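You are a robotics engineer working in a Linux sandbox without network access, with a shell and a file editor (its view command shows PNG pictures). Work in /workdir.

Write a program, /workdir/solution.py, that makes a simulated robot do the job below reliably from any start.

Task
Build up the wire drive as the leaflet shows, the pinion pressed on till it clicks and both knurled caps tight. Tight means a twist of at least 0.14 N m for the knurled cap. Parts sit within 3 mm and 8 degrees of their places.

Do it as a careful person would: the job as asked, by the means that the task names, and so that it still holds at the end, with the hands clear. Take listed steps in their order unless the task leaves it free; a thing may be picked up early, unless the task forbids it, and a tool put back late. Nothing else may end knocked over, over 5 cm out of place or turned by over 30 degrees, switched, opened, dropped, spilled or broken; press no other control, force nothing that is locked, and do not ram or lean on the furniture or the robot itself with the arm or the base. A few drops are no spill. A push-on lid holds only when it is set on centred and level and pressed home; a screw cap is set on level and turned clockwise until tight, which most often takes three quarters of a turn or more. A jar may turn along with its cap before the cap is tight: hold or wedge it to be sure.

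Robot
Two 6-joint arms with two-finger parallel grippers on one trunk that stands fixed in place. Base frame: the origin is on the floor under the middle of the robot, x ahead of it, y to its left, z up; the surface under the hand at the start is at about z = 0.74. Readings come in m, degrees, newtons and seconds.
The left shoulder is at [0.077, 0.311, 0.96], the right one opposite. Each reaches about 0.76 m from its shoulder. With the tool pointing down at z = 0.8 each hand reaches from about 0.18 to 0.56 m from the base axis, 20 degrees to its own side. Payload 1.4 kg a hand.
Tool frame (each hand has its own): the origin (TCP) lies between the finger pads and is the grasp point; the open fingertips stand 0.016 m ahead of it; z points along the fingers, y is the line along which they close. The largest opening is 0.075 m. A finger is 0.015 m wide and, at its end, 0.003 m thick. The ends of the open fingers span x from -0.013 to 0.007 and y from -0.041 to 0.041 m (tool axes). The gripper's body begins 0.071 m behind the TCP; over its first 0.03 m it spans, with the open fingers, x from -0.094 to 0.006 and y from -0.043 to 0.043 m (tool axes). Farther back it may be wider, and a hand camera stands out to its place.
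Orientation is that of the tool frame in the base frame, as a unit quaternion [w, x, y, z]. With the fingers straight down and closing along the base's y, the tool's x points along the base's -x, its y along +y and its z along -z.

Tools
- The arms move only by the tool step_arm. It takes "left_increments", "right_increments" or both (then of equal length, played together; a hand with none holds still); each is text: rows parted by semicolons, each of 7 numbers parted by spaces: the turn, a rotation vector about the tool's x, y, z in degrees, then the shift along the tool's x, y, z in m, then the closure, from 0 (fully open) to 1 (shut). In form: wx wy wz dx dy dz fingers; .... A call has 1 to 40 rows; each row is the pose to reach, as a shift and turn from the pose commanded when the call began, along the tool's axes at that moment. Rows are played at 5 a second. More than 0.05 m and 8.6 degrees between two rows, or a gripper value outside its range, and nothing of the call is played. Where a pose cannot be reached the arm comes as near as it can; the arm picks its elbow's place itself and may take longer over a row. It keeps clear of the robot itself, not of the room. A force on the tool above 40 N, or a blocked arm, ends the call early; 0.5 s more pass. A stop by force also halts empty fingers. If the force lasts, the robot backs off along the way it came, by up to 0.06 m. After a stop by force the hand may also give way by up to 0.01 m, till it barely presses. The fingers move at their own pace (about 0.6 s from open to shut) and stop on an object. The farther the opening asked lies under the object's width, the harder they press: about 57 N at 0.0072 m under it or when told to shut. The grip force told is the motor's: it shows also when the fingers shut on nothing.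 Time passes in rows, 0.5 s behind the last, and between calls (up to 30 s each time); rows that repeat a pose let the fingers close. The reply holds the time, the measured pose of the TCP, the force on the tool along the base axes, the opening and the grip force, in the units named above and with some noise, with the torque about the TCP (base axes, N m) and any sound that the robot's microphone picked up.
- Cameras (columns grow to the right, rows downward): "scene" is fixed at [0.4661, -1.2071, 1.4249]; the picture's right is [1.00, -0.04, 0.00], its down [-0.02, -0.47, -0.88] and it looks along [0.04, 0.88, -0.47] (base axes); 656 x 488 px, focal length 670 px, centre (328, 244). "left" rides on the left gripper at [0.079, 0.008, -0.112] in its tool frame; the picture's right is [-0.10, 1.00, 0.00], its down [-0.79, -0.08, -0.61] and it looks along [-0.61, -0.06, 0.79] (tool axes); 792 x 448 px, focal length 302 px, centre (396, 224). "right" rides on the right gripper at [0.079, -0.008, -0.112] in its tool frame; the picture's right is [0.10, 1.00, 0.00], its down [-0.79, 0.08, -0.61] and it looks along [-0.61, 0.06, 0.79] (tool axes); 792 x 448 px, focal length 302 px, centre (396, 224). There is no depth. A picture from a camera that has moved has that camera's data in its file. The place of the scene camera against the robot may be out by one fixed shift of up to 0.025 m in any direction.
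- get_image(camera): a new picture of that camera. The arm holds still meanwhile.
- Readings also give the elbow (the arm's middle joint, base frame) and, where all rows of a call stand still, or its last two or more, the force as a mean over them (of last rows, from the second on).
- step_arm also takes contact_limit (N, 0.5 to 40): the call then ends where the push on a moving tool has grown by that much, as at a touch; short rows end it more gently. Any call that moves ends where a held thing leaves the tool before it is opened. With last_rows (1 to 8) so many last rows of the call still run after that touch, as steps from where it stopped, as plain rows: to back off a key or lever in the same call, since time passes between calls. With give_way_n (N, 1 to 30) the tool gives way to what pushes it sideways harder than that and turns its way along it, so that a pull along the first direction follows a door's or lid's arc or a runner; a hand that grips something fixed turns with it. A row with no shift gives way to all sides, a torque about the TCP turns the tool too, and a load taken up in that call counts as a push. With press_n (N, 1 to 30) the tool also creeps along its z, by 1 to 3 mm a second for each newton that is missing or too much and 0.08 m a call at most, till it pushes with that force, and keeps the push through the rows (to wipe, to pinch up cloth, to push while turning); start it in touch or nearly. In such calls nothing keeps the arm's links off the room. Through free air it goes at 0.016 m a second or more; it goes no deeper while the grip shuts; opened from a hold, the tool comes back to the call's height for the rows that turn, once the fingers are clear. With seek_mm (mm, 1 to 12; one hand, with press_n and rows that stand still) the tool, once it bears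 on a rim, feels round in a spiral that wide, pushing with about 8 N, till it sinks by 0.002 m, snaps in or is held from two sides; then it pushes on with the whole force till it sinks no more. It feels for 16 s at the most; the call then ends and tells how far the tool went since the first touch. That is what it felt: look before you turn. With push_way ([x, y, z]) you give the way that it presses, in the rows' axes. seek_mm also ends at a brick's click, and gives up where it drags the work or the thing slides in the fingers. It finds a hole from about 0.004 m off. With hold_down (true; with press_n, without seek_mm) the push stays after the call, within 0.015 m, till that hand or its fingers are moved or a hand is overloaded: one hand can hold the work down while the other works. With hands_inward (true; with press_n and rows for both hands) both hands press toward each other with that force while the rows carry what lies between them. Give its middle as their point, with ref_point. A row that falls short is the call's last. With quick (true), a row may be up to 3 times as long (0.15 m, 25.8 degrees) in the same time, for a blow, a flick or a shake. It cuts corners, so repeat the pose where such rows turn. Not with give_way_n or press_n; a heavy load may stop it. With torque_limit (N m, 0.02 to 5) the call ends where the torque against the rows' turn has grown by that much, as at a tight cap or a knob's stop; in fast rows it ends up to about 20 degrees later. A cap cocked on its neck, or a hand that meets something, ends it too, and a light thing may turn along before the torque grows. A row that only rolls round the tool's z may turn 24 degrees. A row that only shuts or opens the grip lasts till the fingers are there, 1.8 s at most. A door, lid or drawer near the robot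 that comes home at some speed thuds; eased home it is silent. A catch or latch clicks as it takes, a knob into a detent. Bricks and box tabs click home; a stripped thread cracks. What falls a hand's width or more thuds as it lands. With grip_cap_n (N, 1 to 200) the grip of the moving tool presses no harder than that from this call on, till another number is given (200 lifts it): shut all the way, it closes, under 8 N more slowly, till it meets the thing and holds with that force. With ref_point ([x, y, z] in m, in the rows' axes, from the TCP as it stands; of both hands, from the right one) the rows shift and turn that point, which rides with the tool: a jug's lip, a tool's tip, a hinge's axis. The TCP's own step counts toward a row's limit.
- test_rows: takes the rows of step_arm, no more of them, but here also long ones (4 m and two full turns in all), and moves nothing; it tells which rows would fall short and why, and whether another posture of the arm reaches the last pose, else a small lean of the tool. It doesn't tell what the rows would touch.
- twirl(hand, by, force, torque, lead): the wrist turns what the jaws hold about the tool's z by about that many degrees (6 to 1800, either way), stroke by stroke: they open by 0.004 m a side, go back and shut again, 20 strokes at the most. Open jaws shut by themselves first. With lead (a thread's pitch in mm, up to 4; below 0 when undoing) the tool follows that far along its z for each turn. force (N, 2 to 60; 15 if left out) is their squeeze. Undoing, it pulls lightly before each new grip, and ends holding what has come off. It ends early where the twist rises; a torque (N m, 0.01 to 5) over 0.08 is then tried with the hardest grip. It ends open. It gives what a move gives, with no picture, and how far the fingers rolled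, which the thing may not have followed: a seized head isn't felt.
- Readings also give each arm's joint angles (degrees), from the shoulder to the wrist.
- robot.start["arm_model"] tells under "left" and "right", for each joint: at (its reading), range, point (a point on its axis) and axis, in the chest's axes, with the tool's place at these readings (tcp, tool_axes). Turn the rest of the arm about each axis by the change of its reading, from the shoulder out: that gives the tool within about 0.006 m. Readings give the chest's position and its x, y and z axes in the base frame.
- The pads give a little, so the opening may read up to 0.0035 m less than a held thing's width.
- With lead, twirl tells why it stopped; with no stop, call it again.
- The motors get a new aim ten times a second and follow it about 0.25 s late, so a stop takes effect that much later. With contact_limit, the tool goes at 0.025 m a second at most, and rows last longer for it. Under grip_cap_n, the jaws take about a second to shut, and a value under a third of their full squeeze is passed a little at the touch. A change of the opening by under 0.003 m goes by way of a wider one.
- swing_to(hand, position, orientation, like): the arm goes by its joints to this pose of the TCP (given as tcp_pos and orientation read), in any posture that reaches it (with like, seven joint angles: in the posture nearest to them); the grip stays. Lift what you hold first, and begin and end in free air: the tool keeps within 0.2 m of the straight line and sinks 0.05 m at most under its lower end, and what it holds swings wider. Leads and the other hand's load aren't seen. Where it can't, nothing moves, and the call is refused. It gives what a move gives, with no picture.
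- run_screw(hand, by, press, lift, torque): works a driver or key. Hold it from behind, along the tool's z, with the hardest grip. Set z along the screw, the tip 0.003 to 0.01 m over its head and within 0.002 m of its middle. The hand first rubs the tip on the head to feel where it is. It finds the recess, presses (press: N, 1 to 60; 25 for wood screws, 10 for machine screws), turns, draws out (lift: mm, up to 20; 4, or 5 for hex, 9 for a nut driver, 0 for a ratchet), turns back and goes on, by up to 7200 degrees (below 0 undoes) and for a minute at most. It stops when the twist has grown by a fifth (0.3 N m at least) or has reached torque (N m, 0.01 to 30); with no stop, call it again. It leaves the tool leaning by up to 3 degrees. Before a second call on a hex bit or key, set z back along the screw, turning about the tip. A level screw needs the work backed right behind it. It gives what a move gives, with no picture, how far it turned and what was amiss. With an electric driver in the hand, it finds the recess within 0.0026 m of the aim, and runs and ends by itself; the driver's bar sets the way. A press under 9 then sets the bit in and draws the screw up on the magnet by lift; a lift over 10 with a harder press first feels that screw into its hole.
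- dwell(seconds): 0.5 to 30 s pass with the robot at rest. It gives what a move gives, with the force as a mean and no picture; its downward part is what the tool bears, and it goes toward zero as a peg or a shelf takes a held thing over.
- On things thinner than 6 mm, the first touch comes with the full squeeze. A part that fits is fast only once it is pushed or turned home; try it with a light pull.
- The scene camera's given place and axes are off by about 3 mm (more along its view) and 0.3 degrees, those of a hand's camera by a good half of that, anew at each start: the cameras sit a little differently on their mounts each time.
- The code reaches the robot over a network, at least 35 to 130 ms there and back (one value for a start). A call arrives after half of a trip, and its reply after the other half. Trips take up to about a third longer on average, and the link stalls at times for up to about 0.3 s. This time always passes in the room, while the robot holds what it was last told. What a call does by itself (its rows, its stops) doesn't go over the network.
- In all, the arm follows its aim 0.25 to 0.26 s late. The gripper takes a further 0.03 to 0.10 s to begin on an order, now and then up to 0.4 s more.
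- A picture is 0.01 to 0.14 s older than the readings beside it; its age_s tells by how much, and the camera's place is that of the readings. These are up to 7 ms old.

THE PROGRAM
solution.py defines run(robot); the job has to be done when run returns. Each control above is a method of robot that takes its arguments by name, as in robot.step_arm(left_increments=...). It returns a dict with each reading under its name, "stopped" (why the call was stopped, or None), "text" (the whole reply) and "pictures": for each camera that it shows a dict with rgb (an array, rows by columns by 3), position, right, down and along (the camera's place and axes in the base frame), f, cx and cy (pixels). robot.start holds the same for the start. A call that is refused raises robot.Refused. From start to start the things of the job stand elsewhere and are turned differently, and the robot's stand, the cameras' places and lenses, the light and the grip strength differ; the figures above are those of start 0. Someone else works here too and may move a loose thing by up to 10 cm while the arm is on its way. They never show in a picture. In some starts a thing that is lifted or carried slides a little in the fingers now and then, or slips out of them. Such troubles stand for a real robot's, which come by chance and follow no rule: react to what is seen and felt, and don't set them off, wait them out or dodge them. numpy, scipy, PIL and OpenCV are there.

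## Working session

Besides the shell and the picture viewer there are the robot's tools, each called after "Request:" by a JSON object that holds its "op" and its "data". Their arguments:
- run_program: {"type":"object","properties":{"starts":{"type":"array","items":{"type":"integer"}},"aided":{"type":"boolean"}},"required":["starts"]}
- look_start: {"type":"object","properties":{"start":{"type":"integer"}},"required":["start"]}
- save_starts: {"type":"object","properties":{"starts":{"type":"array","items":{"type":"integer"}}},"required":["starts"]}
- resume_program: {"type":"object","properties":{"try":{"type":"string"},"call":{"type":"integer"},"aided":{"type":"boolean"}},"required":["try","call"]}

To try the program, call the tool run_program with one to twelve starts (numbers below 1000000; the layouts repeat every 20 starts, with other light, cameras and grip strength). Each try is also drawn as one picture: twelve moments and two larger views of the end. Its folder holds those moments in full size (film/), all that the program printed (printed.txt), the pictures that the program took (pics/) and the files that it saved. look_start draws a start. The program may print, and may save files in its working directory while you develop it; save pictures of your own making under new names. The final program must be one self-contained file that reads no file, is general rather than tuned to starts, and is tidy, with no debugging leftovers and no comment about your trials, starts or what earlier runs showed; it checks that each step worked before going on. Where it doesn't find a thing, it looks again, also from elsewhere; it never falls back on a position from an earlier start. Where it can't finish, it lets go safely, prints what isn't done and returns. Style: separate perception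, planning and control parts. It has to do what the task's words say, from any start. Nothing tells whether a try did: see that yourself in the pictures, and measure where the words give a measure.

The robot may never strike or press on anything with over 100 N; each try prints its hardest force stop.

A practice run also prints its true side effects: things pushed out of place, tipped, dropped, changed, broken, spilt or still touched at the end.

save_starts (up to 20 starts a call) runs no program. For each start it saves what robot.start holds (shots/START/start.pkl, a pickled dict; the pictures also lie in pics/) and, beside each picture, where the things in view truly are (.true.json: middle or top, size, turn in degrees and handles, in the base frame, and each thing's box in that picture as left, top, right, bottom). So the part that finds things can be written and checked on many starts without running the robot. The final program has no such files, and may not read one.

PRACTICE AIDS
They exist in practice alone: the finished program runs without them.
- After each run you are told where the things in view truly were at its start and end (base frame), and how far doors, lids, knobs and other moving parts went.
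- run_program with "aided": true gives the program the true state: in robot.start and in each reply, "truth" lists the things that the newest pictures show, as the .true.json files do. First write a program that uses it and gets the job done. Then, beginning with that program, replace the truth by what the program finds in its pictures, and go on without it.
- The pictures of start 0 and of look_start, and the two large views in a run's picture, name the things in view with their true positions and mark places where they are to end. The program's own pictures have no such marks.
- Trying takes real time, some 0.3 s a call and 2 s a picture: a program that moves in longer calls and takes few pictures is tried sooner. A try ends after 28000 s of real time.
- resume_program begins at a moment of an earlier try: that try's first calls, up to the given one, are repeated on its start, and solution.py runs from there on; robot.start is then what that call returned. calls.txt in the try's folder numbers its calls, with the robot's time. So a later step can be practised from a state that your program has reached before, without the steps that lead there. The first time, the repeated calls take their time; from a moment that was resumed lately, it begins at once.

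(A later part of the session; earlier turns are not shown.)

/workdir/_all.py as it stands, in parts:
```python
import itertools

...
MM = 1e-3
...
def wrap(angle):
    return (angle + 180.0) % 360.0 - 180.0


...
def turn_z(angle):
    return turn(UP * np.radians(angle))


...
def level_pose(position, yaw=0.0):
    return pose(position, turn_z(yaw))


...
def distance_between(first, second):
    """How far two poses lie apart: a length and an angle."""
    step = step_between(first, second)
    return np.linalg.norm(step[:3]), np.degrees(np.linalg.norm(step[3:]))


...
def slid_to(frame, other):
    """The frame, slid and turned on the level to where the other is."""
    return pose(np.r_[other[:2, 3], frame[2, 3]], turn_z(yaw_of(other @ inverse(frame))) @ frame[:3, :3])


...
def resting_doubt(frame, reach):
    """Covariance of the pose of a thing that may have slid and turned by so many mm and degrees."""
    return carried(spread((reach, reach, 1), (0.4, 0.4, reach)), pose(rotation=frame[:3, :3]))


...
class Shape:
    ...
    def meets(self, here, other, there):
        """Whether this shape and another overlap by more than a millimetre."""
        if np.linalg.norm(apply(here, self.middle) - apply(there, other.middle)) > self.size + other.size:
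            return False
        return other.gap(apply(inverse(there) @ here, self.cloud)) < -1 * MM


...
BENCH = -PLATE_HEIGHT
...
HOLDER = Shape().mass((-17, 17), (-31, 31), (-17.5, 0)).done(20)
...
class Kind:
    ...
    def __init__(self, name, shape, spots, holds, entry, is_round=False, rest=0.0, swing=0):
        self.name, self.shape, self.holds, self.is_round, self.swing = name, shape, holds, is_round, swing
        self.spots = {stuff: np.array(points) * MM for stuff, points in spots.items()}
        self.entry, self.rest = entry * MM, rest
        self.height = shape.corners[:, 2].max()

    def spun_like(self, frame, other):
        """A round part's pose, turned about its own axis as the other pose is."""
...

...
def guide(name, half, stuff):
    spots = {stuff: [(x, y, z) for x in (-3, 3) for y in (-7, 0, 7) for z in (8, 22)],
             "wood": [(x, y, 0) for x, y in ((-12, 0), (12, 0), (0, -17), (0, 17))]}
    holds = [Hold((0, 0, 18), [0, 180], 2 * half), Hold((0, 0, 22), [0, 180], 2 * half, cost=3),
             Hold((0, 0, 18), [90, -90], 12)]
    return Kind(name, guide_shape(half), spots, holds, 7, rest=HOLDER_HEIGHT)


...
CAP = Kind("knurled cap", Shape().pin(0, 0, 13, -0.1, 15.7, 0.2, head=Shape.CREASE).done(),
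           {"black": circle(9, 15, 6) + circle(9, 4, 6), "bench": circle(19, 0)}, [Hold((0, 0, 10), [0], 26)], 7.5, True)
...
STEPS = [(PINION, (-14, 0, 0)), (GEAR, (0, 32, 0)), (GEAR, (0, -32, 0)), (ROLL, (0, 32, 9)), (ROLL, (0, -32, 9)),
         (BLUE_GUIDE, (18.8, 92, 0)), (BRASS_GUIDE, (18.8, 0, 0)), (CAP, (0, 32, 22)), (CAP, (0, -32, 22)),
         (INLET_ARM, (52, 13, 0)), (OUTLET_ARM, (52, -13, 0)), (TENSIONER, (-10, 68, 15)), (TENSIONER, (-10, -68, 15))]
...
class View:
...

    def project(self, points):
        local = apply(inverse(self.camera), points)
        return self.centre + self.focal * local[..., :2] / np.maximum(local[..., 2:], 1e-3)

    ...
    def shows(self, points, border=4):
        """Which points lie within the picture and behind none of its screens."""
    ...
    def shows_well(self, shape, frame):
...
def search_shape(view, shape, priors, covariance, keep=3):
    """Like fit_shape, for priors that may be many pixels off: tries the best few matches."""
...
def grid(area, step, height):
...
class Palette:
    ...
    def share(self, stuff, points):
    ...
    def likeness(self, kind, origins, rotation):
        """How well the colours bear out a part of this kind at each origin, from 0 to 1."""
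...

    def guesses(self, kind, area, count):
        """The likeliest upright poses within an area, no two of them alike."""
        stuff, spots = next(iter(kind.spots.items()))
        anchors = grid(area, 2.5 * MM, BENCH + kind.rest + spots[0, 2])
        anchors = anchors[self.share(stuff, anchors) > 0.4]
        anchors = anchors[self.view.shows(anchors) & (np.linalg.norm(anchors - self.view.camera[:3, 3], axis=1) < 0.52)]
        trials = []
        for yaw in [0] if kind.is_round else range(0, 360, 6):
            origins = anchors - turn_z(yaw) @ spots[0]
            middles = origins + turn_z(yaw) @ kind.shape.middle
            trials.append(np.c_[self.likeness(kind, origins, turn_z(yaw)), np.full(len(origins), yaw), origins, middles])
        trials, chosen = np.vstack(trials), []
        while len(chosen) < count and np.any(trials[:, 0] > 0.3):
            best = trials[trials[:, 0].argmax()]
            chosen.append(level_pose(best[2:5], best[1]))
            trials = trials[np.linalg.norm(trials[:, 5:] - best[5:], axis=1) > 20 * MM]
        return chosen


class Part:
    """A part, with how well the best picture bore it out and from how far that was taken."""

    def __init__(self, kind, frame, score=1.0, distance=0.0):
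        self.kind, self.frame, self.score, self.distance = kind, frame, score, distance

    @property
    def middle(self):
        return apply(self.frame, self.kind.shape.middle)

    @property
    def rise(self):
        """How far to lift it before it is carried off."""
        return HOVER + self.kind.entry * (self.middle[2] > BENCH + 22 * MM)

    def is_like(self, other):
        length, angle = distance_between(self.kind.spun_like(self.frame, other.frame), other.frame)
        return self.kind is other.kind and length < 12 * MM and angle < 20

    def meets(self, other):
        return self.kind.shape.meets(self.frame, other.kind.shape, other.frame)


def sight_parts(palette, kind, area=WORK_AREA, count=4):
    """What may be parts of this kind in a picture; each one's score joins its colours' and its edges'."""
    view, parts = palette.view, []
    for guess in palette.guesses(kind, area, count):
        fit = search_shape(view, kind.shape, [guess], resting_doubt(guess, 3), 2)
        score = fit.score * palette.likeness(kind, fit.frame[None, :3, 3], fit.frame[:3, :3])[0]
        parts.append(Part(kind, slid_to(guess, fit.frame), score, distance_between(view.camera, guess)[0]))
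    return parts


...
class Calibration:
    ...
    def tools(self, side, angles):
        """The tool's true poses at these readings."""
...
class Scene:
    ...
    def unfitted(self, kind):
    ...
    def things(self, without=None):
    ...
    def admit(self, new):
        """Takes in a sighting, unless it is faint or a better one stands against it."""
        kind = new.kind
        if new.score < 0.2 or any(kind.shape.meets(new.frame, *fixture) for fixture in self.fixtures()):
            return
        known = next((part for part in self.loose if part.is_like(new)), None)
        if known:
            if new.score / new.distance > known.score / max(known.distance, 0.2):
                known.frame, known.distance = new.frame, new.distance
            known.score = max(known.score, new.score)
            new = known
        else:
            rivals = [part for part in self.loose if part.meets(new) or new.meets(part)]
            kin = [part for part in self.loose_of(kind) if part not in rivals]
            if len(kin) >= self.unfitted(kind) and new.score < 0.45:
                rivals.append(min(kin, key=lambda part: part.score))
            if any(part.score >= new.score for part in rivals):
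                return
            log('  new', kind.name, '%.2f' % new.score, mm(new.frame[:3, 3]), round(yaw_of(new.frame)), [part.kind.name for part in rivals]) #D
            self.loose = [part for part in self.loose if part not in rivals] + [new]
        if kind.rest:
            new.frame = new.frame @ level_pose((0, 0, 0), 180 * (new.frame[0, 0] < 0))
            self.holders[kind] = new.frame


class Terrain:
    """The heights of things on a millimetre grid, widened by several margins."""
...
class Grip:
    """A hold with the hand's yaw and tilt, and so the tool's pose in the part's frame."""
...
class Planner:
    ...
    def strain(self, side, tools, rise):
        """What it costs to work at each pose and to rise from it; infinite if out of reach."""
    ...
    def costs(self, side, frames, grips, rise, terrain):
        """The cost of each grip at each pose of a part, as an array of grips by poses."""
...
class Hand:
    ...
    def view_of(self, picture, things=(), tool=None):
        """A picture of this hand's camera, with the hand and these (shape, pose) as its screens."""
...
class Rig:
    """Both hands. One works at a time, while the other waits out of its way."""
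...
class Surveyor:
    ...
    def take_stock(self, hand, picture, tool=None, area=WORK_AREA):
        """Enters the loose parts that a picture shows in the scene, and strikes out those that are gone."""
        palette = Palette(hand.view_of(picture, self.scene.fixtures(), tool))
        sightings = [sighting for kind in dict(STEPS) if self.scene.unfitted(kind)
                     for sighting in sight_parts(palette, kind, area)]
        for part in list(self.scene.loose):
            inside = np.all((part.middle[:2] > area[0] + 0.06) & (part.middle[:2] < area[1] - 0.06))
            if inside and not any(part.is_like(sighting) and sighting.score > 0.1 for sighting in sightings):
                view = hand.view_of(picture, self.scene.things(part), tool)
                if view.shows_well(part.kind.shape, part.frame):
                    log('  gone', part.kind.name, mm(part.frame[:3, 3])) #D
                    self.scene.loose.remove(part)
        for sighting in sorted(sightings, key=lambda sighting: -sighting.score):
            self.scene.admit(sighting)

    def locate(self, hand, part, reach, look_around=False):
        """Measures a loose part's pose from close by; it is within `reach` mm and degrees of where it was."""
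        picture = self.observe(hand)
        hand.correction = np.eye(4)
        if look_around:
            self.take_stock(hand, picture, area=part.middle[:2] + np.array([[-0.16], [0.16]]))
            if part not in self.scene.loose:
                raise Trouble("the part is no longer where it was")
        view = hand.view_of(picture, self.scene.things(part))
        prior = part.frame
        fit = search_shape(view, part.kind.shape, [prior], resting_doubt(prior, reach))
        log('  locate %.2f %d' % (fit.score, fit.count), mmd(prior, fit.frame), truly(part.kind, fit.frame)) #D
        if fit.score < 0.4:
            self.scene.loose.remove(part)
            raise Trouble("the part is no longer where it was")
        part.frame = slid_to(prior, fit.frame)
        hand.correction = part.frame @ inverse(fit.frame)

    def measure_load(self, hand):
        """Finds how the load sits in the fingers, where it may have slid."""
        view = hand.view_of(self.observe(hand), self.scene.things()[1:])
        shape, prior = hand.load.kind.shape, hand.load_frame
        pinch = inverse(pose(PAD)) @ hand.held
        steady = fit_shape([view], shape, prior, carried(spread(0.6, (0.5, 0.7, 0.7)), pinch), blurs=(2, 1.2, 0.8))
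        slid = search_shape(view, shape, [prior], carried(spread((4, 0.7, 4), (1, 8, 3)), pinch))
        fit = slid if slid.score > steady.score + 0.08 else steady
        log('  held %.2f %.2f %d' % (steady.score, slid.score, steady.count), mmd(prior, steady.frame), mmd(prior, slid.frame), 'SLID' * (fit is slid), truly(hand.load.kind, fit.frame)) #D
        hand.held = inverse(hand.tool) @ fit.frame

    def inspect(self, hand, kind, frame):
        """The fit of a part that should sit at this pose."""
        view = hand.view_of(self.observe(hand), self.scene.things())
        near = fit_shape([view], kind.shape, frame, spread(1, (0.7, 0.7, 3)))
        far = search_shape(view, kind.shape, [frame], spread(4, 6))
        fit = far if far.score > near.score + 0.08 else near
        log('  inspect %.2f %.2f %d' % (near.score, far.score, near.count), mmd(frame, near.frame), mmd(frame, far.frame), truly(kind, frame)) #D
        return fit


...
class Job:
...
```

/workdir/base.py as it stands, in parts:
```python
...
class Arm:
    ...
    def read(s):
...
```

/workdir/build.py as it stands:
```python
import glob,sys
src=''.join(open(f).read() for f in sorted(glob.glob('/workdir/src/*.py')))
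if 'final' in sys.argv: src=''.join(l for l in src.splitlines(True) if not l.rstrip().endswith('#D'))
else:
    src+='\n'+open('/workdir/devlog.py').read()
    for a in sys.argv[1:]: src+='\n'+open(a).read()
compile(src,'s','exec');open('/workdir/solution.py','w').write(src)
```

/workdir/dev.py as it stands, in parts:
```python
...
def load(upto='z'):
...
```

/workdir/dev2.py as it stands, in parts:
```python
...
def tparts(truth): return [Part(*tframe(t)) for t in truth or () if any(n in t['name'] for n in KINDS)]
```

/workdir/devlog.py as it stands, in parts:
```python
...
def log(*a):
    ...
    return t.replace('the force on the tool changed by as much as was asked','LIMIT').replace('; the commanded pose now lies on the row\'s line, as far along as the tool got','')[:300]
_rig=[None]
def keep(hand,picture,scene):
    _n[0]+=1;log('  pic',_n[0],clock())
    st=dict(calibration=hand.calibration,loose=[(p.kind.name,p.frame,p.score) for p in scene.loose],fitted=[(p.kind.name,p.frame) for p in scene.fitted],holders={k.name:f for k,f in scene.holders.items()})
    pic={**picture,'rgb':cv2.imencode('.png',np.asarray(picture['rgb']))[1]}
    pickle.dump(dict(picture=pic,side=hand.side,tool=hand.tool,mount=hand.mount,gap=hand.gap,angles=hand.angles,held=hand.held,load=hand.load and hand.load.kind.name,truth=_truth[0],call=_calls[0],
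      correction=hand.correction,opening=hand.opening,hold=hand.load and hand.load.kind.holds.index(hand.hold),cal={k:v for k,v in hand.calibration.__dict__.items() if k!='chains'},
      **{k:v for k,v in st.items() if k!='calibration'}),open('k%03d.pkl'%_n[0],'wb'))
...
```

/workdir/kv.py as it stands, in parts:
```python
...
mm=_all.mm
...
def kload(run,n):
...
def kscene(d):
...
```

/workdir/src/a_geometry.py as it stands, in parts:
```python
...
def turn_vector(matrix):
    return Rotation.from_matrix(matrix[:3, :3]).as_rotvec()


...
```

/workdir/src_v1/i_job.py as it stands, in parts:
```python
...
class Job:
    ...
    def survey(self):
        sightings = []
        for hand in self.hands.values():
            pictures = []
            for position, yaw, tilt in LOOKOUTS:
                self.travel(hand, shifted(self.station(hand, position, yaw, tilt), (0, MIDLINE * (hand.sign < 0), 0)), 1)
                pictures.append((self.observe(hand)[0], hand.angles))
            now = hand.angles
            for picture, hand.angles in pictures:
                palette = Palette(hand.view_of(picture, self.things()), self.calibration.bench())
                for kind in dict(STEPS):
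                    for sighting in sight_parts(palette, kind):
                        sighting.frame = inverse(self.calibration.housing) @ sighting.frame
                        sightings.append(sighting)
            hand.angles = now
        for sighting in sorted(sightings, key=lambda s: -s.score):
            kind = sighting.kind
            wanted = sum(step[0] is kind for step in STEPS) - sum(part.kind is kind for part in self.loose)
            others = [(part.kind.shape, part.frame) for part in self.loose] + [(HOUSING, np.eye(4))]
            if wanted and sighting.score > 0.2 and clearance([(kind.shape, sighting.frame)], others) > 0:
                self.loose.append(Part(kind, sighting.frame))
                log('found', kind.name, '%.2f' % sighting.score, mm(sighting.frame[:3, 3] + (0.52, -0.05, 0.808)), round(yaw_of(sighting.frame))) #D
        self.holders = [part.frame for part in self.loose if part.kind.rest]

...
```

View /workdir/v/a.png

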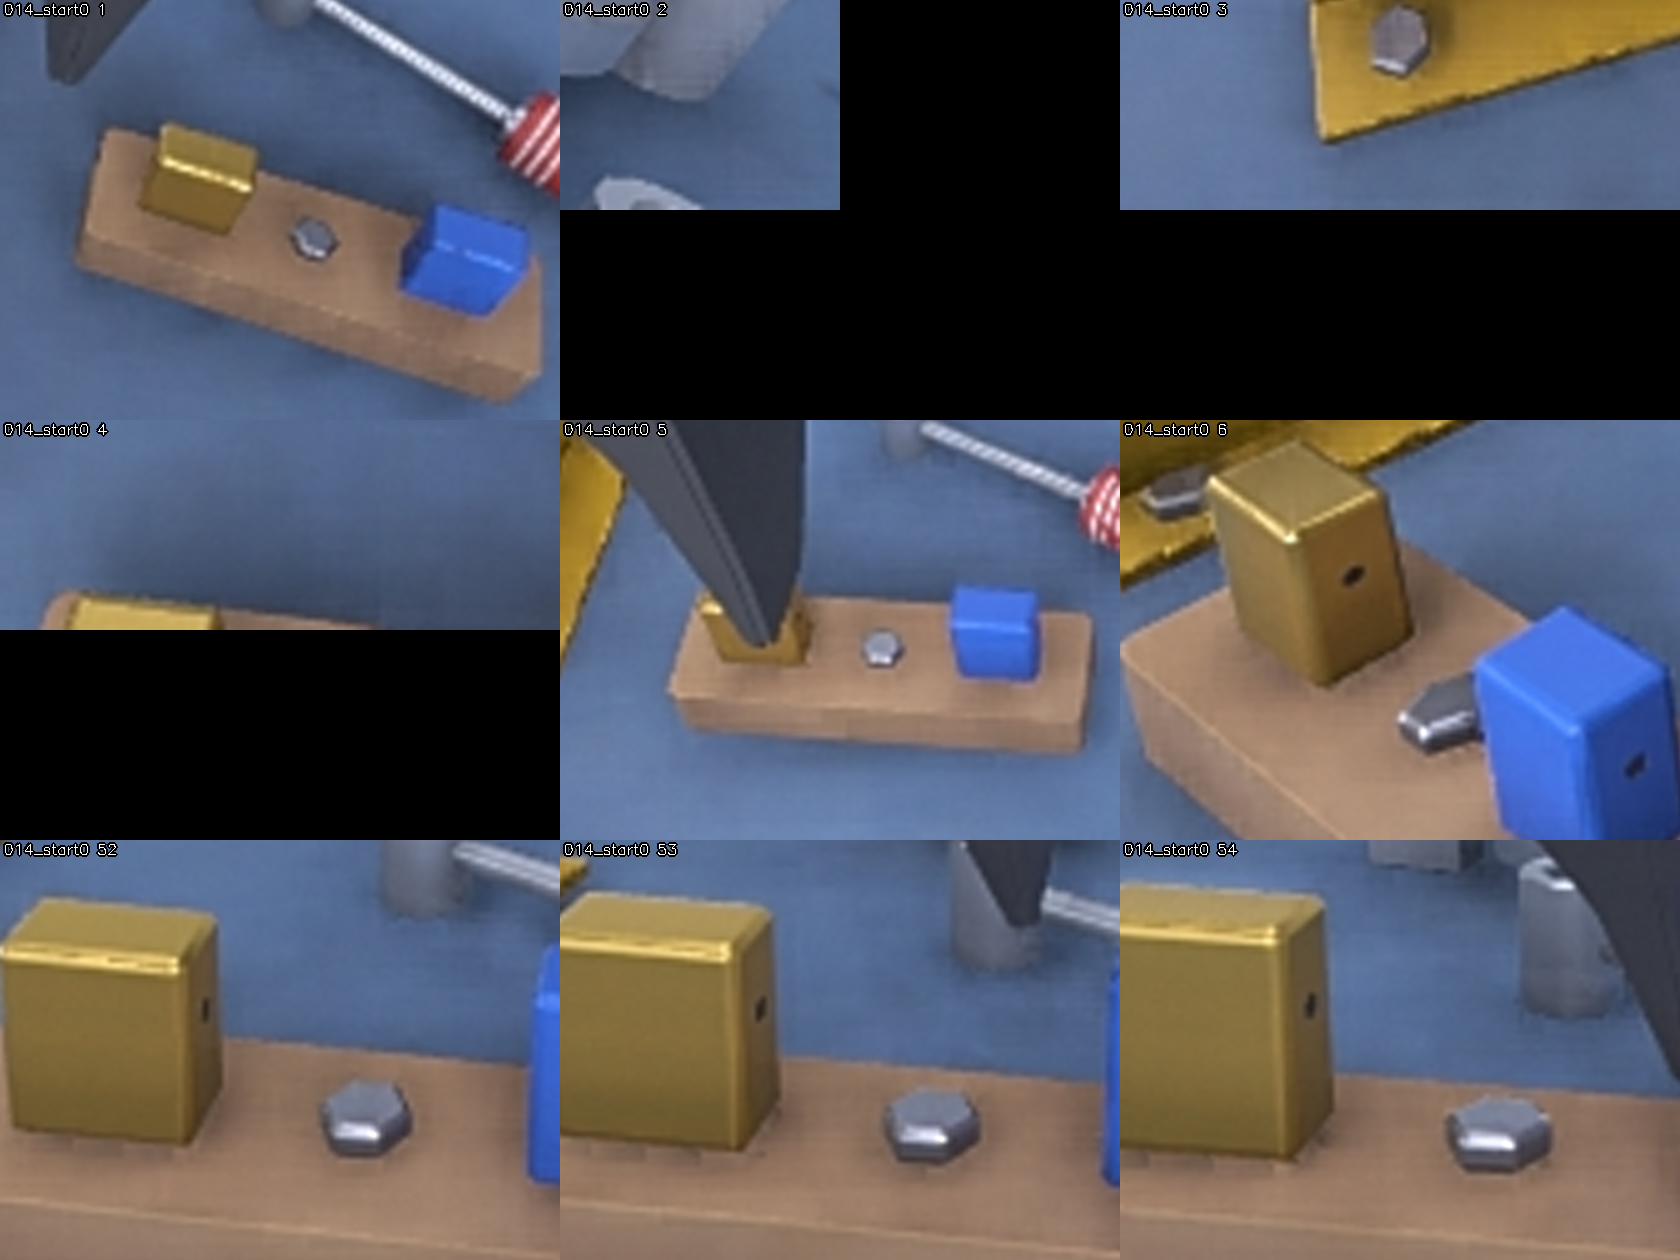

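```bash
cd /workdir; cat > ed.py <<'E'
def sub(f,a,b,n=1):
    s=open(f).read();assert s.count(a)>=1,(f,a);open(f,'w').write(s.replace(a,b) if n==0 else s.replace(a,b,n))
def between(f,a,b,new):
    s=open(f).read();i=s.index(a);j=s.index(b,i) if b else len(s);open(f,'w').write(s[:i]+new+s[j:])
E
python - <<'E'
from ed import *
between('src/e_find.py','    def guesses(','class Part:','''    def guesses(self, kind, area, count):
        """The likeliest places within an area, each as a list of upright poses that differ in yaw."""
        stuff, spots = next(iter(kind.spots.items()))
        anchors = grid(area, 2.5 * MM, BENCH + kind.rest + spots[0, 2])
        anchors = anchors[self.share(stuff, anchors) > 0.4]
        anchors = anchors[self.view.shows(anchors) & (np.linalg.norm(anchors - self.view.camera[:3, 3], axis=1) < 0.52)]
        trials = []
        for yaw in kind.yaws:
            origins = anchors - turn_z(yaw) @ spots[0]
            middles = origins + turn_z(yaw) @ kind.shape.middle
            trials.append(np.c_[self.likeness(kind, origins, turn_z(yaw)), np.full(len(origins), yaw), origins, middles])
        trials, places = np.vstack(trials), []
        trials = trials[trials[:, 0] > 0.3]
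        trials = trials[np.argsort(-trials[:, 0])]
        while len(places) < count and len(trials):
            near = np.linalg.norm(trials[:, 5:] - trials[0, 5:], axis=1) < 20 * MM
            rivals, trials, poses = trials[near], trials[~near], []
            while len(poses) < 5 and len(rivals):
                poses.append(level_pose(rivals[0, 2:5], rivals[0, 1]))
                rivals = rivals[(np.abs(wrap(rivals[:, 1] - rivals[0, 1])) > 10) & (rivals[:, 0] > 0.8 * rivals[0, 0])]
            places.append(poses)
        return places


''')
between('src/e_find.py','def sight_parts(',None,'''def sight_part(palette, kind, guesses):
    """The part that a picture may show near one of these poses; its score joins its colours' and its edges'."""
    view, guess = palette.view, guesses[0]
    if kind.rest:
        view = view.behind(HOLDER, guess)
    fit = search_shape(view, kind.shape, guesses, resting_doubt(guess, 3), 2)
    score = fit.score * palette.likeness(kind, fit.frame[None, :3, 3], fit.frame[:3, :3])[0]
    return Part(kind, slid_to(guess, fit.frame), score, distance_between(view.camera, guess)[0])


''')
sub('src/d_fit.py','''    def project(self''','''    def behind(self, shape, frame):
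        """The same view with one more screen."""
        view = copy.copy(self)
        view.screens = self.screens + [(shape, frame, 1.2 * MM)]
        return view

    def project(self''')
sub('src/a_geometry.py','import itertools','import copy\nimport itertools')
sub('src/c_models.py','''        self.height = shape.corners[:, 2].max()
''','''        self.height = shape.corners[:, 2].max()
        self.yaws = [0] if is_round else range(-90, 90, 6) if rest else range(0, 360, 6)
''')
sub('src/c_models.py','''             "wood": [(x, y, 0) for x, y in ((-12, 0), (12, 0), (0, -17), (0, 17))]}''','''             "wood": [(x, y, 0) for x, y in ((-11, -11), (-11, 11), (11, -11), (11, 11), (0, -17), (0, 17))]}''')
between('src/i_look.py','        sightings = [sighting for kind','    def locate','''        sightings = [sight_part(palette, kind, guesses) for kind in dict(STEPS) if self.scene.unfitted(kind)
                     for guesses in palette.guesses(kind, area, 4)]
        for part in list(self.scene.loose):
            if hand.view_of(picture, self.scene.things(part), tool).shows_well(part.kind.shape, part.frame):
                sightings.append(sight_part(palette, part.kind, [part.frame]))
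                if sightings[-1].score < 0.12:
                    log('  gone', part.kind.name, mm(part.frame[:3, 3]), '%.2f' % sightings[-1].score) #D
                    self.scene.loose.remove(part)
        for sighting in sorted(sightings, key=lambda sighting: -sighting.score):
            self.scene.admit(sighting)

''')
sub('src/i_look.py','self.scene.things()[1:])\n        shape','self.scene.things())\n        shape')
sub('src/g_plan.py','''            new.frame = new.frame @ level_pose((0, 0, 0), 180 * (new.frame[0, 0] < 0))
''','')
sub('devlog.py',"      correction=hand.correction,","      hands={s:{k:getattr(h,k) for k in ('command','drift','mount','stated_mount','opening','fingers_found')} for s,h in _rig[0].hands.items()},correction=hand.correction,")
sub('devlog.py',"_rig=[None]\n","_rig=[None];_ri=Rig.__init__\ndef _init(s,r): _rig[0]=s;_ri(s,r)\nRig.__init__=_init\n")
E
cat > ts.py <<'E'
"""offline survey test on kept pictures: ts.py run..."""
from kv import *
import _all
def rigfor(run):
    class Rb: pass
    r=Rb();r.start=pickle.load(open(glob.glob('runs/'+run)[0]+'/start.pkl','rb'));return Job(r)
if __name__=='__main__':
  V='-v' in sys.argv
  for dd in sorted(sum([glob.glob('runs/'+a) for a in sys.argv[1:] if a[0]!='-'],[])):
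    run=dd[5:];job=rigfor(run);D=[kload(run,i) for i in range(1,13)];t=time.time()
    if V:_all.log=print
    seen={}
    for i,d in enumerate(D):
        job.rig.calibration.__dict__.update(D[5 if i<6 else 11]['cal']);h=job.rig.hands[d['side']];h.gap=d['gap'];h.mount=d['mount']
        if V: print('pic',i+1)
        job.surveyor.take_stock(h,d['picture'],job.rig.calibration.tools(h.side,d['angles']))
        seen.update({(x['name'],tuple(x['centre'])):x for x in d['truth']})
    _all.log=lambda *a:None
    T=tparts(seen.values());o=[];L=list(job.scene.loose)
    for p in T:
        m=[q for q in L if q.is_like(p)]
        if m: L.remove(m[0]);e=distance_between(p.kind.spun_like(m[0].frame,p.frame),p.frame);o.append('%s %.2f'%(p.kind.name[:3],m[0].score)+(' !%.0f/%.0f'%(e[0]*1e3,e[1]) if e[0]>0.007 or e[1]>4 else ''))
        else: o.append('MISSED %s %s'%(p.kind.name,mm(p.frame[:2,3])))
    print(run,'%.0fs'%(time.time()-t),len(T),', '.join(o),['FALSE %s %.2f %s'%(q.kind.name,q.score,mm(q.frame[:2,3])) for q in L],flush=True)
E
export OMP_NUM_THREADS=1 OPENBLAS_NUM_THREADS=1; timeout 500 python ts.py '014_*' -v
```

```text
pic 1
  new pinion 0.60 [-82.6 152.1 -68. ] 0 []
  new feed roll 0.58 [-80.6  93.3 -68. ] 0 []
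  new blue wire guide 0.56 [ -32.2 -244.3  -50.5] 0 []
  new brass wire guide 0.50 [ -32.2 -184.6  -50.5] 5 []
  new tensioner 0.47 [  51.4 -203.7  -68. ] -113 []
  new inlet pressure arm 0.45 [ 113.  -333.1  -68. ] 157 []
pic 2
  new inlet pressure arm 0.73 [ 118.3 -214.5  -68. ] -10 []
  new drive gear 0.70 [-92.1 266.5 -68. ] 0 []
  new knurled cap 0.69 [-51.4 341.8 -68. ] 0 []
  new drive gear 0.61 [  4.2 234.  -68. ] 0 []
  new feed roll 0.30 [ 72.1 232.1 -68. ] 0 []
pic 3
pic 4
  new outlet pressure arm 0.67 [ 125.6 -341.2  -68. ] -22 ['inlet pressure arm']
pic 5
  new tensioner 0.46 [ -45.6 -339.6  -68. ] -123 []
pic 6
pic 7
pic 8
pic 9
pic 10
  new knurled cap 0.80 [133.  426.4 -68. ] 0 []
pic 11
pic 12
014_start0 45s 13 bra 0.50, blu 0.61, dri 0.70, fee 0.75, inl 0.73, ten 0.46, dri 0.66, fee 0.69, out 0.72, ten 0.63, pin 0.71, knu 0.84, knu 0.84 []
pic 1
  new outlet pressure arm 0.70 [  59.4 -183.4  -68. ] 24 []
  new tensioner 0.60 [  65.8 -317.4  -68. ] -105 []
  new blue wire guide 0.59 [ -29.2 -245.6  -50.5] 6 []
  new pinion 0.59 [-52.4 194.3 -68. ] 0 []
  new feed roll 0.52 [-85.7 125.5 -68. ] 0 []
  new brass wire guide 0.32 [ -29.9 -185.   -50.5] -11 []
  new tensioner 0.25 [ -60.1 -297.9  -68. ] -81 []
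pic 2
  new feed roll 0.39 [131.4 239.5 -68. ] 0 []
  new inlet pressure arm 0.29 [ 193.  -180.9  -68. ] 20 []
pic 3
pic 4
pic 5
pic 6
pic 7
  new knurled cap 0.85 [ 61.2 264.1 -68. ] 0 []
  new knurled cap 0.83 [ 46.3 362.6 -68. ] 0 []
  new drive gear 0.63 [-105.8  269.3  -68. ] 0 []
  new drive gear 0.63 [-72.5 342.4 -68. ] 0 []
pic 8
pic 9
pic 10
pic 11
pic 12
014_start6 56s 13 bra 0.37, blu 0.59, dri 0.67, fee 0.64, inl 0.65, ten 0.47, dri 0.75, fee 0.54, out 0.72, ten 0.63, pin 0.68, knu 0.85, knu 0.88 []
```

```bash
cd /workdir; export OMP_NUM_THREADS=1 OPENBLAS_NUM_THREADS=1; timeout 500 python -m cProfile -s tottime ts.py '014_start0' | head -40 | cut -c1-150
```

```text
014_start0 50s 13 bra 0.50, blu 0.61, dri 0.70, fee 0.75, inl 0.73, ten 0.46, dri 0.66, fee 0.69, out 0.72, ten 0.63, pin 0.71, knu 0.84, knu 0.84 []
         7548366 function calls (7513648 primitive calls) in 51.722 seconds

   Ordered by: internal time

   ncalls  tottime  percall  cumtime  percall filename:lineno(function)
   226376    4.662    0.000    4.662    0.000 {method 'reduce' of 'numpy.ufunc' objects}
     1862    3.794    0.002    5.459    0.003 _all.py:603(best_shifts)
    90360    3.764    0.000    3.818    0.000 _all.py:55(apply)
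    10636    3.339    0.000    5.893    0.001 _all.py:261(hides)
    32216    2.690    0.000    6.401    0.000 _all.py:502(project)
    10531    2.429    0.000    8.946    0.001 _all.py:740(share)
    38199    1.755    0.000    2.213    0.000 _index_tricks_impl.py:344(__getitem__)
     3230    1.318    0.000    8.933    0.003 _all.py:745(likeness)
       12    1.304    0.109    2.404    0.200 _all.py:727(__init__)
    10786    1.108    0.000    3.386    0.000 _all.py:31(turn_vector)
     1966    1.025    0.001    3.299    0.002 _all.py:569(search)
    69098    1.006    0.000    2.073    0.000 _all.py:51(inverse)
     5898    0.923    0.000    0.923    0.000 {remap}
     8355    0.810    0.000    2.062    0.000 _all.py:582(match)
    10792    0.741    0.000    1.427    0.000 numeric.py:2373(isclose)
    14029    0.726    0.000    2.292    0.000 numeric.py:1556(cross)
    96719    0.708    0.000    0.955    0.000 _twodim_base_impl.py:176(eye)
    26158    0.681    0.000    0.681    0.000 {Rodrigues}
    11866    0.669    0.000    4.742    0.000 _all.py:590(jacobian)
      499    0.625    0.001   19.155    0.038 _all.py:626(fit_shape)
     2001    0.593    0.000    0.593    0.000 {GaussianBlur}
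    86200    0.584    0.000    0.843    0.000 numeric.py:1420(normalize_axis_tuple)
    41179    0.544    0.000    1.617    0.000 _linalg.py:2623(norm)
      108    0.522    0.005   13.131    0.122 _all.py:757(guesses)
     7864    0.514    0.000    1.542    0.000 _all.py:573(<genexpr>)
    85618    0.493    0.000    1.350    0.000 _all.py:39(pose)
     3980    0.475    0.000    0.475    0.000 {dilate}
    14896    0.440    0.000    1.047    0.000 _all.py:532(edge_map)
     1996    0.423    0.000    5.683    0.003 _all.py:514(shows)
    43093    0.404    0.000    1.431    0.000 numeric.py:1482(moveaxis)
    95067    0.400    0.000    2.036    0.000 fromnumeric.py:69(_wrapreduction)
    76410    0.395    0.000    0.395    0.000 {method 'astype' of 'numpy.ndarray' objects}
     1833    0.371    0.000    1.013    0.001 _all.py:249(edges)
    11120    0.349    0.000    0.729    0.000 _linalg.py:382(solve)
```

```bash
cd /workdir; python - <<'E'
from ed import *
sub('src/a_geometry.py','Rotation.from_matrix(matrix[:3, :3]).as_rotvec()','cv2.Rodrigues(np.ascontiguousarray(matrix[:3, :3]))[0].ravel()')
between('src/i_look.py','        sightings = [sight_part(palette, kind, guesses)','    def locate','''        sightings = []
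        for part in list(self.scene.loose):
            if hand.view_of(picture, self.scene.things(part), tool).shows_well(part.kind.shape, part.frame):
                sightings.append(sight_part(palette, part.kind, [part.frame]))
                if sightings[-1].score < 0.12:
                    log('  gone', part.kind.name, mm(part.frame[:3, 3]), '%.2f' % sightings[-1].score) #D
                    self.scene.loose.remove(part)
        for kind in filter(self.scene.unfitted, dict(STEPS)):
            for guesses in palette.guesses(kind, area, 4):
                if not any(sure.score > 0.55 and sure.meets(Part(kind, guesses[0])) for sure in sightings):
                    sightings.append(sight_part(palette, kind, guesses))
        for sighting in sorted(sightings, key=lambda sighting: -sighting.score):
            self.scene.admit(sighting)

''')
E
export OMP_NUM_THREADS=1 OPENBLAS_NUM_THREADS=1; timeout 500 python ts.py '014_start0'; python build.py
```

```text
014_start0 37s 13 bra 0.50, blu 0.61, dri 0.70, fee 0.75, inl 0.73, ten 0.46, dri 0.66, fee 0.69, out 0.72, ten 0.63, pin 0.71, knu 0.84, knu 0.84 []
```

Request:
{"op": "run_program", "data": {"starts": [0,9], "aided": true}}

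```text
start 0: the program ran to its end; ended at 396 s after 211 calls; force stops 0; side effects: drive cap is still touched; picture: runs/015_start0/film.png
truly, at the start (base frame, m): brass wire guide middle [0.49, -0.235, 0.766], turned -90.0 degrees; blue wire guide middle [0.49, -0.295, 0.766], turned -90.0 degrees; drive gear middle [0.429, 0.21, 0.751], turned -58.0 degrees; feed roll middle [0.441, 0.043, 0.746], turned -86.0 degrees; inlet pressure arm middle [0.632, -0.236, 0.756], turned -100.0 degrees; tensioner middle [0.452, -0.426, 0.751], turned 146.0 degrees; drive gear middle [0.525, 0.18, 0.751], turned -112.0 degrees; feed roll middle [0.592, 0.178, 0.746], turned -76.0 degrees; outlet pressure arm middle [0.625, -0.413, 0.756], turned -111.0 degrees; tensioner middle [0.556, -0.295, 0.751], turned 156.0 degrees; motor pinion middle [0.438, 0.101, 0.75], turned -95.0 degrees; knurled cap middle [0.47, 0.285, 0.748], turned -114.0 degrees; knurled cap middle [0.658, 0.375, 0.748], turned -64.0 degrees
truly, at the end (base frame, m): brass wire guide middle [0.539, -0.05, 0.817], turned -90.0 degrees; blue wire guide middle [0.539, 0.042, 0.817], turned -90.0 degrees; drive gear middle [0.52, -0.018, 0.819], turned -77.0 degrees; feed roll middle [0.52, -0.082, 0.823], turned -86.0 degrees; inlet pressure arm middle [0.632, -0.236, 0.756], turned -100.0 degrees; tensioner middle [0.452, -0.426, 0.751], turned 146.0 degrees; drive gear middle [0.52, -0.082, 0.819], turned -131.0 degrees; feed roll middle [0.52, -0.019, 0.823], turned -116.0 degrees; outlet pressure arm middle [0.625, -0.413, 0.756], turned -111.0 degrees; tensioner middle [0.556, -0.295, 0.751], turned 156.0 degrees; motor pinion middle [0.506, -0.05, 0.819], turned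 -116.0 degrees; knurled cap middle [0.52, -0.018, 0.844], turned -153.0 degrees; knurled cap middle [0.658, 0.375, 0.748], turned -64.0 degrees; leaflet middle [0.797, 0.052, 0.873], turned -71.0 degrees
 self.attempt(kind, seat)
           ~~~~~~~~~~~~^^^^^^^^^^^^
  File "solution.py", line 1673, in attempt
    self.fitter.fit(self.rig.hands[move.side], move.target)
    ~~~~~~~~~~~~~~~^^^^^^^^^^^^^^^^^^^^^^^^^^^^^^^^^^^^^^^^
  File "solution.py", line 1613, in fit
    self.tighten(hand, seat)
    ~~~~~~~~~~~~^^^^^^^^^^^^
  File "solution.py", line 1632, in tighten
    raise SystemExit
SystemExit

start 9: the program ran to its end; ended at 372 s after 207 calls; force stops 0; side effects: drive cap is still touched; picture: runs/015_start9/film.png
truly, at the start (base frame, m): brass wire guide middle [0.49, -0.235, 0.766], turned -90.0 degrees; blue wire guide middle [0.49, -0.295, 0.766], turned -90.0 degrees; drive gear middle [0.412, 0.132, 0.751], turned -96.0 degrees; feed roll middle [0.554, 0.117, 0.746], turned -80.0 degrees; inlet pressure arm middle [0.62, -0.231, 0.756], turned -78.0 degrees; tensioner middle [0.399, -0.31, 0.751], turned 155.0 degrees; drive gear middle [0.395, 0.239, 0.751], turned -124.0 degrees; feed roll middle [0.585, 0.185, 0.746], turned -93.0 degrees; outlet pressure arm middle [0.621, -0.387, 0.756], turned -81.0 degrees; tensioner middle [0.496, -0.405, 0.751], turned -163.0 degrees; motor pinion middle [0.491, 0.146, 0.75], turned -53.0 degrees; knurled cap middle [0.643, 0.313, 0.748], turned -56.0 degrees; knurled cap middle [0.537, 0.354, 0.748], turned -75.0 degrees
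truly, at the end (base frame, m): brass wire guide middle [0.539, -0.05, 0.817], turned -90.0 degrees; blue wire guide middle [0.539, 0.042, 0.817], turned -91.0 degrees; drive gear middle [0.52, -0.018, 0.819], turned -117.0 degrees; feed roll middle [0.519, -0.082, 0.823], turned -100.0 degrees; inlet pressure arm middle [0.62, -0.231, 0.756], turned -78.0 degrees; tensioner middle [0.399, -0.31, 0.751], turned 155.0 degrees; drive gear middle [0.52, -0.082, 0.819], turned -154.0 degrees; feed roll middle [0.52, -0.019, 0.823], turned -142.0 degrees; outlet pressure arm middle [0.621, -0.387, 0.756], turned -81.0 degrees; tensioner middle [0.496, -0.405, 0.751], turned -163.0 degrees; motor pinion middle [0.506, -0.05, 0.819], turned -73.0 degrees; knurled cap middle [0.643, 0.313, 0.748], turned -56.0 degrees; knurled cap middle [0.52, -0.018, 0.844], turned -114.0 degrees; leaflet middle [0.83, 0.013, 0.873], turned -71.0 degrees
 self.attempt(kind, seat)
           ~~~~~~~~~~~~^^^^^^^^^^^^
  File "solution.py", line 1673, in attempt
    self.fitter.fit(self.rig.hands[move.side], move.target)
    ~~~~~~~~~~~~~~~^^^^^^^^^^^^^^^^^^^^^^^^^^^^^^^^^^^^^^^^
  File "solution.py", line 1613, in fit
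    self.tighten(hand, seat)
    ~~~~~~~~~~~~^^^^^^^^^^^^
  File "solution.py", line 1632, in tighten
    raise SystemExit
SystemExit
```

```bash
cd /workdir; for r in 0 9; do grep -E "STEP|TROUB|gone|entered|inspect|SLID|down" runs/015_start$r/log.txt | cut -c1-170; grep -B12 Traceback runs/015_start$r/log.txt | cut -c1-200; done; tail -3 runs/015_start0/calls.txt | cut -c1-300
cat > t8.py <<'E'
from kv import *
from ts import rigfor
run='015_start0';n=len(glob.glob('runs/'+run+'/k*.pkl'));d=kload(run,n);job=rigfor(run);job.rig.calibration.__dict__.update(d['cal']);S=kscene(d);T=Terrain(S.things())
for y in (32,-32):
  for side in ('left','right'):
    print(y,side)
    for tilt in (14,20,25,30,35,40,44,50):
        g=Grip(CAP.holds[0],0,tilt);F=np.array([level_pose((0,y*MM,22*MM),a) for a in range(-120,121,5)])
        c=job.planner.costs(side,F,[g],0,T)[0];c2=job.planner.strain(side,F@g.tool,0)
        print(tilt,''.join('.' if not np.isfinite(b) else 'x' if not np.isfinite(a) else str(min(9,int(a/3))) for a,b in zip(c,c2)))
E
export OMP_NUM_THREADS=1 OPENBLAS_NUM_THREADS=1; python t8.py
```

```text
STEP pinion right hold 0 0 20 yaws 50 30 cost 4 call 25 t=67 cpu=46
TROUBLE pinion the fingers missed the part
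STEP pinion right hold 0 0 20 yaws 50 30 cost 4 call 34 t=105 cpu=51
  entered [0.1 0.3 11.2|0.3 -0.2 -0.2]
  down [0.8 -0.4 -0.2|0.1 -0.1 -0.2]
  inspect 0.81 0.81 67 [0.3 0.1 0.2|0.1 0.2 0.0] [0.3 0.1 0.1|0.1 0.4 -0.2] TRUE [-0.   0.   0.7] yaw -26 tilt 0
STEP drive gear left hold 0 0 25 yaws -20 -40 cost 5 call 55 t=133 cpu=59
  entered [0.3 1.3 21.1|0.2 0.6 0.1]
  down [-0.4 0.2 -1.0|0.0 0.3 -0.1]
  inspect 0.78 0.79 60 [0.1 0.1 0.3|-0.1 0.0 0.0] [-0.1 0.2 0.5|-0.1 0.3 0.0] TRUE [ 0.  0. -0.] yaw 13 tilt 0
STEP drive gear left hold 0 0 35 yaws -20 -40 cost 7 call 79 t=170 cpu=66
  entered [-1.1 0.4 23.9|0.1 0.1 0.3]
  down [-0.4 0.0 0.4|0.0 0.0 0.4]
  inspect 0.89 0.90 68 [-0.1 -0.1 0.0|0.1 0.3 0.0] [-0.4 0.2 0.2|0.4 0.7 0.0] TRUE [ 0.  0. -0.] yaw -41 tilt 0
STEP feed roll right hold 0 0 25 yaws 50 30 cost 5 call 102 t=203 cpu=76
TROUBLE feed roll the fingers missed the part
STEP feed roll left hold 0 0 25 yaws -20 -60 cost 6 call 109 t=226 cpu=82
  entered [0.1 -0.3 8.0|0.1 0.0 0.3]
  down [-0.9 -0.9 -0.6|0.2 0.1 -0.1]
  inspect 0.81 0.80 132 [0.3 -0.2 0.3|-0.3 0.2 -0.0] [0.4 -0.4 0.2|-0.6 0.2 -0.1] TRUE [ 0. -1. -0.] yaw -26 tilt 0
STEP feed roll right hold 0 0 0 yaws 130 130 cost 4 call 129 t=262 cpu=90
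  entered [-1.4 -0.3 5.9|-0.2 0.1 0.1]
  down [-0.2 -0.6 -1.3|-0.1 0.0 0.2]
  inspect 0.88 0.90 190 [-1.0 -0.2 -0.4|0.3 -0.2 0.0] [-1.0 -0.2 -0.5|0.5 -0.3 -0.2] TRUE [ 0.  0. -0.] yaw 4 tilt 0
STEP blue wire guide right hold 0 0 35 yaws -1 0 cost 9 call 149 t=298 cpu=96
  entered [0.3 -0.2 3.8|0.1 -0.5 0.1]
  down [0.6 0.0 -0.5|0.0 -0.2 -0.2]
  inspect 0.94 0.94 45 [-0.0 -0.2 0.2|0.0 -0.0 -0.2] [-0.6 -0.3 0.5|0.0 -0.2 -0.2] TRUE [0.2 0.  0.3] yaw 0 tilt 0
STEP brass wire guide right hold 2 90 30 yaws -4 0 cost 12 call 168 t=330 cpu=104
  held 0.69 0.89 28 [-0.0 -0.1 -0.4|-0.0 -0.0 0.1] [0.2 0.5 -0.8|2.2 -1.2 1.7] SLID TRUE [ 1.  -0.7  0.5] yaw 0 tilt 0
  held 0.49 0.85 43 [-0.1 0.0 0.1|-0.0 -0.0 -0.3] [-0.2 -0.7 -2.4|-1.6 0.9 -1.8] SLID TRUE [-0.1  0.5 -0.1] yaw -1 tilt 1
  entered [-0.1 -0.6 4.5|-0.1 -0.3 0.0]
  entered [0.2 -0.4 4.1|-0.1 -0.1 -0.1]
  down [0.4 -0.2 1.0|-0.2 -0.0 -0.0]
  inspect 0.85 0.94 42 [-0.3 -0.0 -0.4|0.0 0.6 0.7] [-0.7 0.4 -0.7|-0.1 2.2 -0.0] TRUE [0.2 0.  0.3] yaw 0 tilt 0
STEP knurled cap left hold 0 0 25 yaws 0 -40 cost 5 call 196 t=369 cpu=114
  entered [-0.2 0.3 5.9|0.2 0.0 -0.0]
  pic 78 call 207 t=392 cpu=118
  held 0.73 0.74 55 [-0.0 0.0 -0.1|-0.1 -0.1 -0.0] [0.0 -0.0 -0.2|-0.1 -0.4 -0.3]  TRUE [ 0.5 -0.8 -0.8] yaw -63 tilt 1
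    l rows 3  miss [ 0.1 -0.1  2.6] F [ 2.1 -1.8  0.9] T [ 3.  4. -1.] gap 24.6 
  housing 0.79 361 [0.3 0.4 -0.1|-0.2 0.4 0.1]
  pic 79 call 209 t=394 cpu=119
  held 0.72 0.74 56 [0.1 -0.1 -0.0|-0.0 -0.1 -0.0] [0.6 -0.6 -0.4|-0.2 -0.5 -0.2]  TRUE [ 0.1 -0.3 -0.1] yaw -63 tilt 0
  aligned [0.4 -0.7 14.8|0.0 -0.4 0.0]
    l rows 6 {'contact_limit': 14} miss [-0.7 -0.   3.3] F [-0.7  0.4  5.3] T [-8.  0. -4.] gap 24.6 
  housing 0.79 373 [-0.0 -0.3 -0.5|-0.1 0.3 0.1]
  pic 80 call 211 t=396 cpu=119
  held 0.68 0.69 55 [0.1 0.0 -0.1|0.0 -0.0 -0.0] [0.3 -0.2 -0.3|-0.2 -0.2 -0.0]  TRUE [ 0.2 -0.3 -0.2] yaw -63 tilt 0
  entered [-0.2 0.3 5.9|0.2 0.0 -0.0]
Traceback (most recent call last):
STEP pinion left hold 0 0 25 yaws -20 -40 cost 6 call 25 t=74 cpu=55
  entered [0.1 0.1 8.9|0.5 0.2 0.1]
  down [-0.5 1.3 -0.3|0.6 0.3 0.1]
  inspect 0.78 0.78 65 [0.2 -0.2 0.3|0.1 -0.2 0.0] [0.5 -0.3 0.2|-0.0 -0.6 0.3] TRUE [-0.   0.   0.7] yaw 17 tilt 0
STEP drive gear right hold 0 0 25 yaws 50 30 cost 5 call 44 t=119 cpu=63
  held 0.42 0.85 112 [-0.3 -0.4 -0.4|-0.0 0.1 0.0] [-0.0 -0.2 -2.6|-0.6 0.2 0.5] SLID TRUE [-0.3  0.5 -0. ] yaw -27 tilt 1
  entered [-1.0 0.0 25.5|-0.3 -0.1 0.0]
  down [0.7 -1.5 0.6|0.1 -0.1 -0.1]
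  inspect 0.86 0.86 78 [-0.2 -0.4 0.2|-0.1 0.1 0.0] [-0.6 -0.7 0.5|-0.4 0.5 -0.0] TRUE [ 0.  0. -0.] yaw -28 tilt 0
STEP drive gear left hold 0 0 35 yaws -10 -40 cost 7 call 64 t=156 cpu=71
  gone knurled cap [-130.5  255.3  -68. ] 0.02
  entered [-1.3 0.5 23.5|0.1 -0.1 -0.2]
  down [-0.6 1.1 1.5|0.2 -0.3 -0.1]
  inspect 0.85 0.87 68 [-0.3 0.2 0.2|-0.1 0.0 -0.0] [-0.6 0.5 0.5|0.1 0.1 0.0] TRUE [ 0.  0. -0.] yaw -64 tilt 0
STEP feed roll left hold 0 0 25 yaws -10 -60 cost 7 call 86 t=191 cpu=78
  entered [-0.1 -3.1 13.4|-0.2 -0.4 -0.1]
  entered [-0.5 -0.1 4.4|-0.0 -0.2 0.1]
  down [-0.7 1.7 -1.2|0.0 -0.1 0.2]
  inspect 0.89 0.89 136 [-0.2 -0.1 0.7|-0.2 -0.3 0.0] [-0.2 -0.1 0.8|-0.2 -0.5 0.3] TRUE [ 0. -1. -0.] yaw -52 tilt 0
STEP feed roll left hold 0 0 35 yaws -20 -40 cost 7 call 114 t=227 cpu=87
  entered [-0.6 0.3 10.6|0.1 -0.1 0.1]
  entered [-0.4 -0.4 10.5|0.0 -0.1 -0.0]
  down [-1.2 0.1 1.6|0.0 -0.2 -0.1]
  inspect 0.84 0.83 116 [-0.5 -0.2 0.1|-0.3 -0.6 0.0] [-0.3 -0.4 0.0|-0.5 -0.8 0.1] TRUE [-1.  0. -0.] yaw -10 tilt 0
STEP blue wire guide right hold 0 0 35 yaws -1 0 cost 11 call 140 t=266 cpu=99
  entered [0.5 -0.1 6.5|0.1 -0.6 -0.3]
  entered [0.2 0.1 2.8|-0.1 -0.2 -0.5]
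  down [0.7 -0.4 -0.5|0.0 -0.5 -0.3]
  inspect 0.86 0.90 46 [0.0 0.1 0.6|0.2 0.0 -0.4] [0.3 0.2 0.7|0.6 -1.9 -0.5] TRUE [0.2 0.  0.3] yaw -1 tilt 0
STEP brass wire guide right hold 2 90 35 yaws 5 0 cost 14 call 169 t=311 cpu=110
  held 0.75 0.86 28 [0.5 0.1 -0.2|0.0 -0.1 0.3] [0.4 0.8 -0.5|1.0 -0.9 1.1] SLID TRUE [-0.9 -1.8  0.1] yaw 1 tilt 1
  held 0.66 0.75 45 [0.1 -0.1 -0.2|-0.0 0.1 0.1] [-0.8 -0.3 0.1|-0.5 1.2 -1.1] SLID TRUE [ 1.2 -1.5  1. ] yaw -1 tilt 1
  held 0.81 0.91 24 [-0.0 0.0 0.1|0.0 0.0 -0.0] [-0.3 -1.9 -7.4|-3.4 0.7 -0.4] SLID TRUE [0.4 0.3 7.9] yaw 0 tilt 1
  entered [-2.2 -2.3 -0.6|-3.3 1.0 -0.8]
  down [-0.9 -2.3 -0.3|-0.6 0.2 -0.3]
  inspect 0.87 0.88 40 [0.1 0.0 -0.1|0.0 -0.0 0.4] [0.2 2.0 -1.2|-0.1 -0.4 -0.5] TRUE [0.2 0.  0.3] yaw 0 tilt 0
STEP knurled cap left hold 0 0 25 yaws 10 -30 cost 5 call 190 t=342 cpu=118
  entered [-0.3 0.2 5.9|0.0 0.1 -0.1]
  held 0.77 0.79 61 [0.1 -0.1 -0.1|-0.0 -0.2 -0.0] [0.7 -0.6 -0.5|-0.0 -0.6 -0.3]  TRUE [ 0.7 -0.5 -0.3] yaw -24 tilt 1
  aligned [1.8 -0.5 13.0|0.1 -0.4 0.1]
    l rows 4  miss [1.  1.1 0.3] F [-0.3  0.2  0. ] T [2. 0. 0.] gap 24.9 
  housing 0.85 389 [0.4 1.6 -0.4|-0.0 0.3 0.1]
  pic 80 call 205 t=369 cpu=123
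  held 0.80 0.80 60 [0.0 -0.1 -0.0|-0.1 -0.1 -0.0] [0.4 -0.4 -0.2|-0.1 -0.4 -0.1]  TRUE [ 0.2  0.2 -0.9] yaw -25 tilt 1
  aligned [0.3 -1.2 12.6|0.0 0.1 -0.1]
    l rows 5 {'contact_limit': 14} miss [-0.2  0.6  3. ] F [-0.2  0.   6.6] T [-5.  3. -2.] gap 24.9 
  housing 0.86 399 [0.3 1.6 -1.1|0.0 0.3 0.1]
  pic 81 call 207 t=371 cpu=123
  held 0.79 0.81 61 [-0.0 0.1 -0.2|0.0 -0.1 -0.0] [0.1 0.1 -0.2|-0.0 -0.5 -0.3]  TRUE [ 0.3 -0.2 -0.2] yaw -24 tilt 0
  entered [-0.3 0.2 5.9|0.0 0.1 -0.1]
Traceback (most recent call last):
209 394.0 s get_image
210 396.3 s step_arm
211 396.4 s get_image
32 left
14 .................................................
20 .................................................
25 ........321111100001111123.......................
30 ......31111111111111111111124....................
35 ......211111111111111111111123...................
40 ......2222222221111222222222224..................
44 ......3333322222222222223333333..................
50 ......44433333333333333334444446.................
32 right
14 .................................................
20 ...................321111100000000000111123......
25 .................3211111111110000011111111123....
30 ................311111111111111111111111111124...
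35 ................222221111111111111111111112223...
40 ................322222222222211112222222222223...
44 ...............6333333333222222222222233333333...
50 ...............644444443333333333333333446xxxx...
-32 left
14 .................................................
20 .................................................
25 .................................................
30 .............3222233.............................
35 ........4211111111111113.........................
40 .......2222222111122222223.......................
44 ......333222222222222223333......................
50 ......4433333333333333334444.....................
-32 right
14 .......332211111111100000000000000000000011111112
20 ..........321111111111111000000000001111111111123
25 ...........31111111111111111000001111111111111124
30 ...........4222211111111111111111111111111111223.
35 ............222222221111111111111111111122222224.
40 ............33332222222222221111222222222222333..
44 ............53333333333322222222222223333333334..
50 ............74444444443333333333333333444444445..
```

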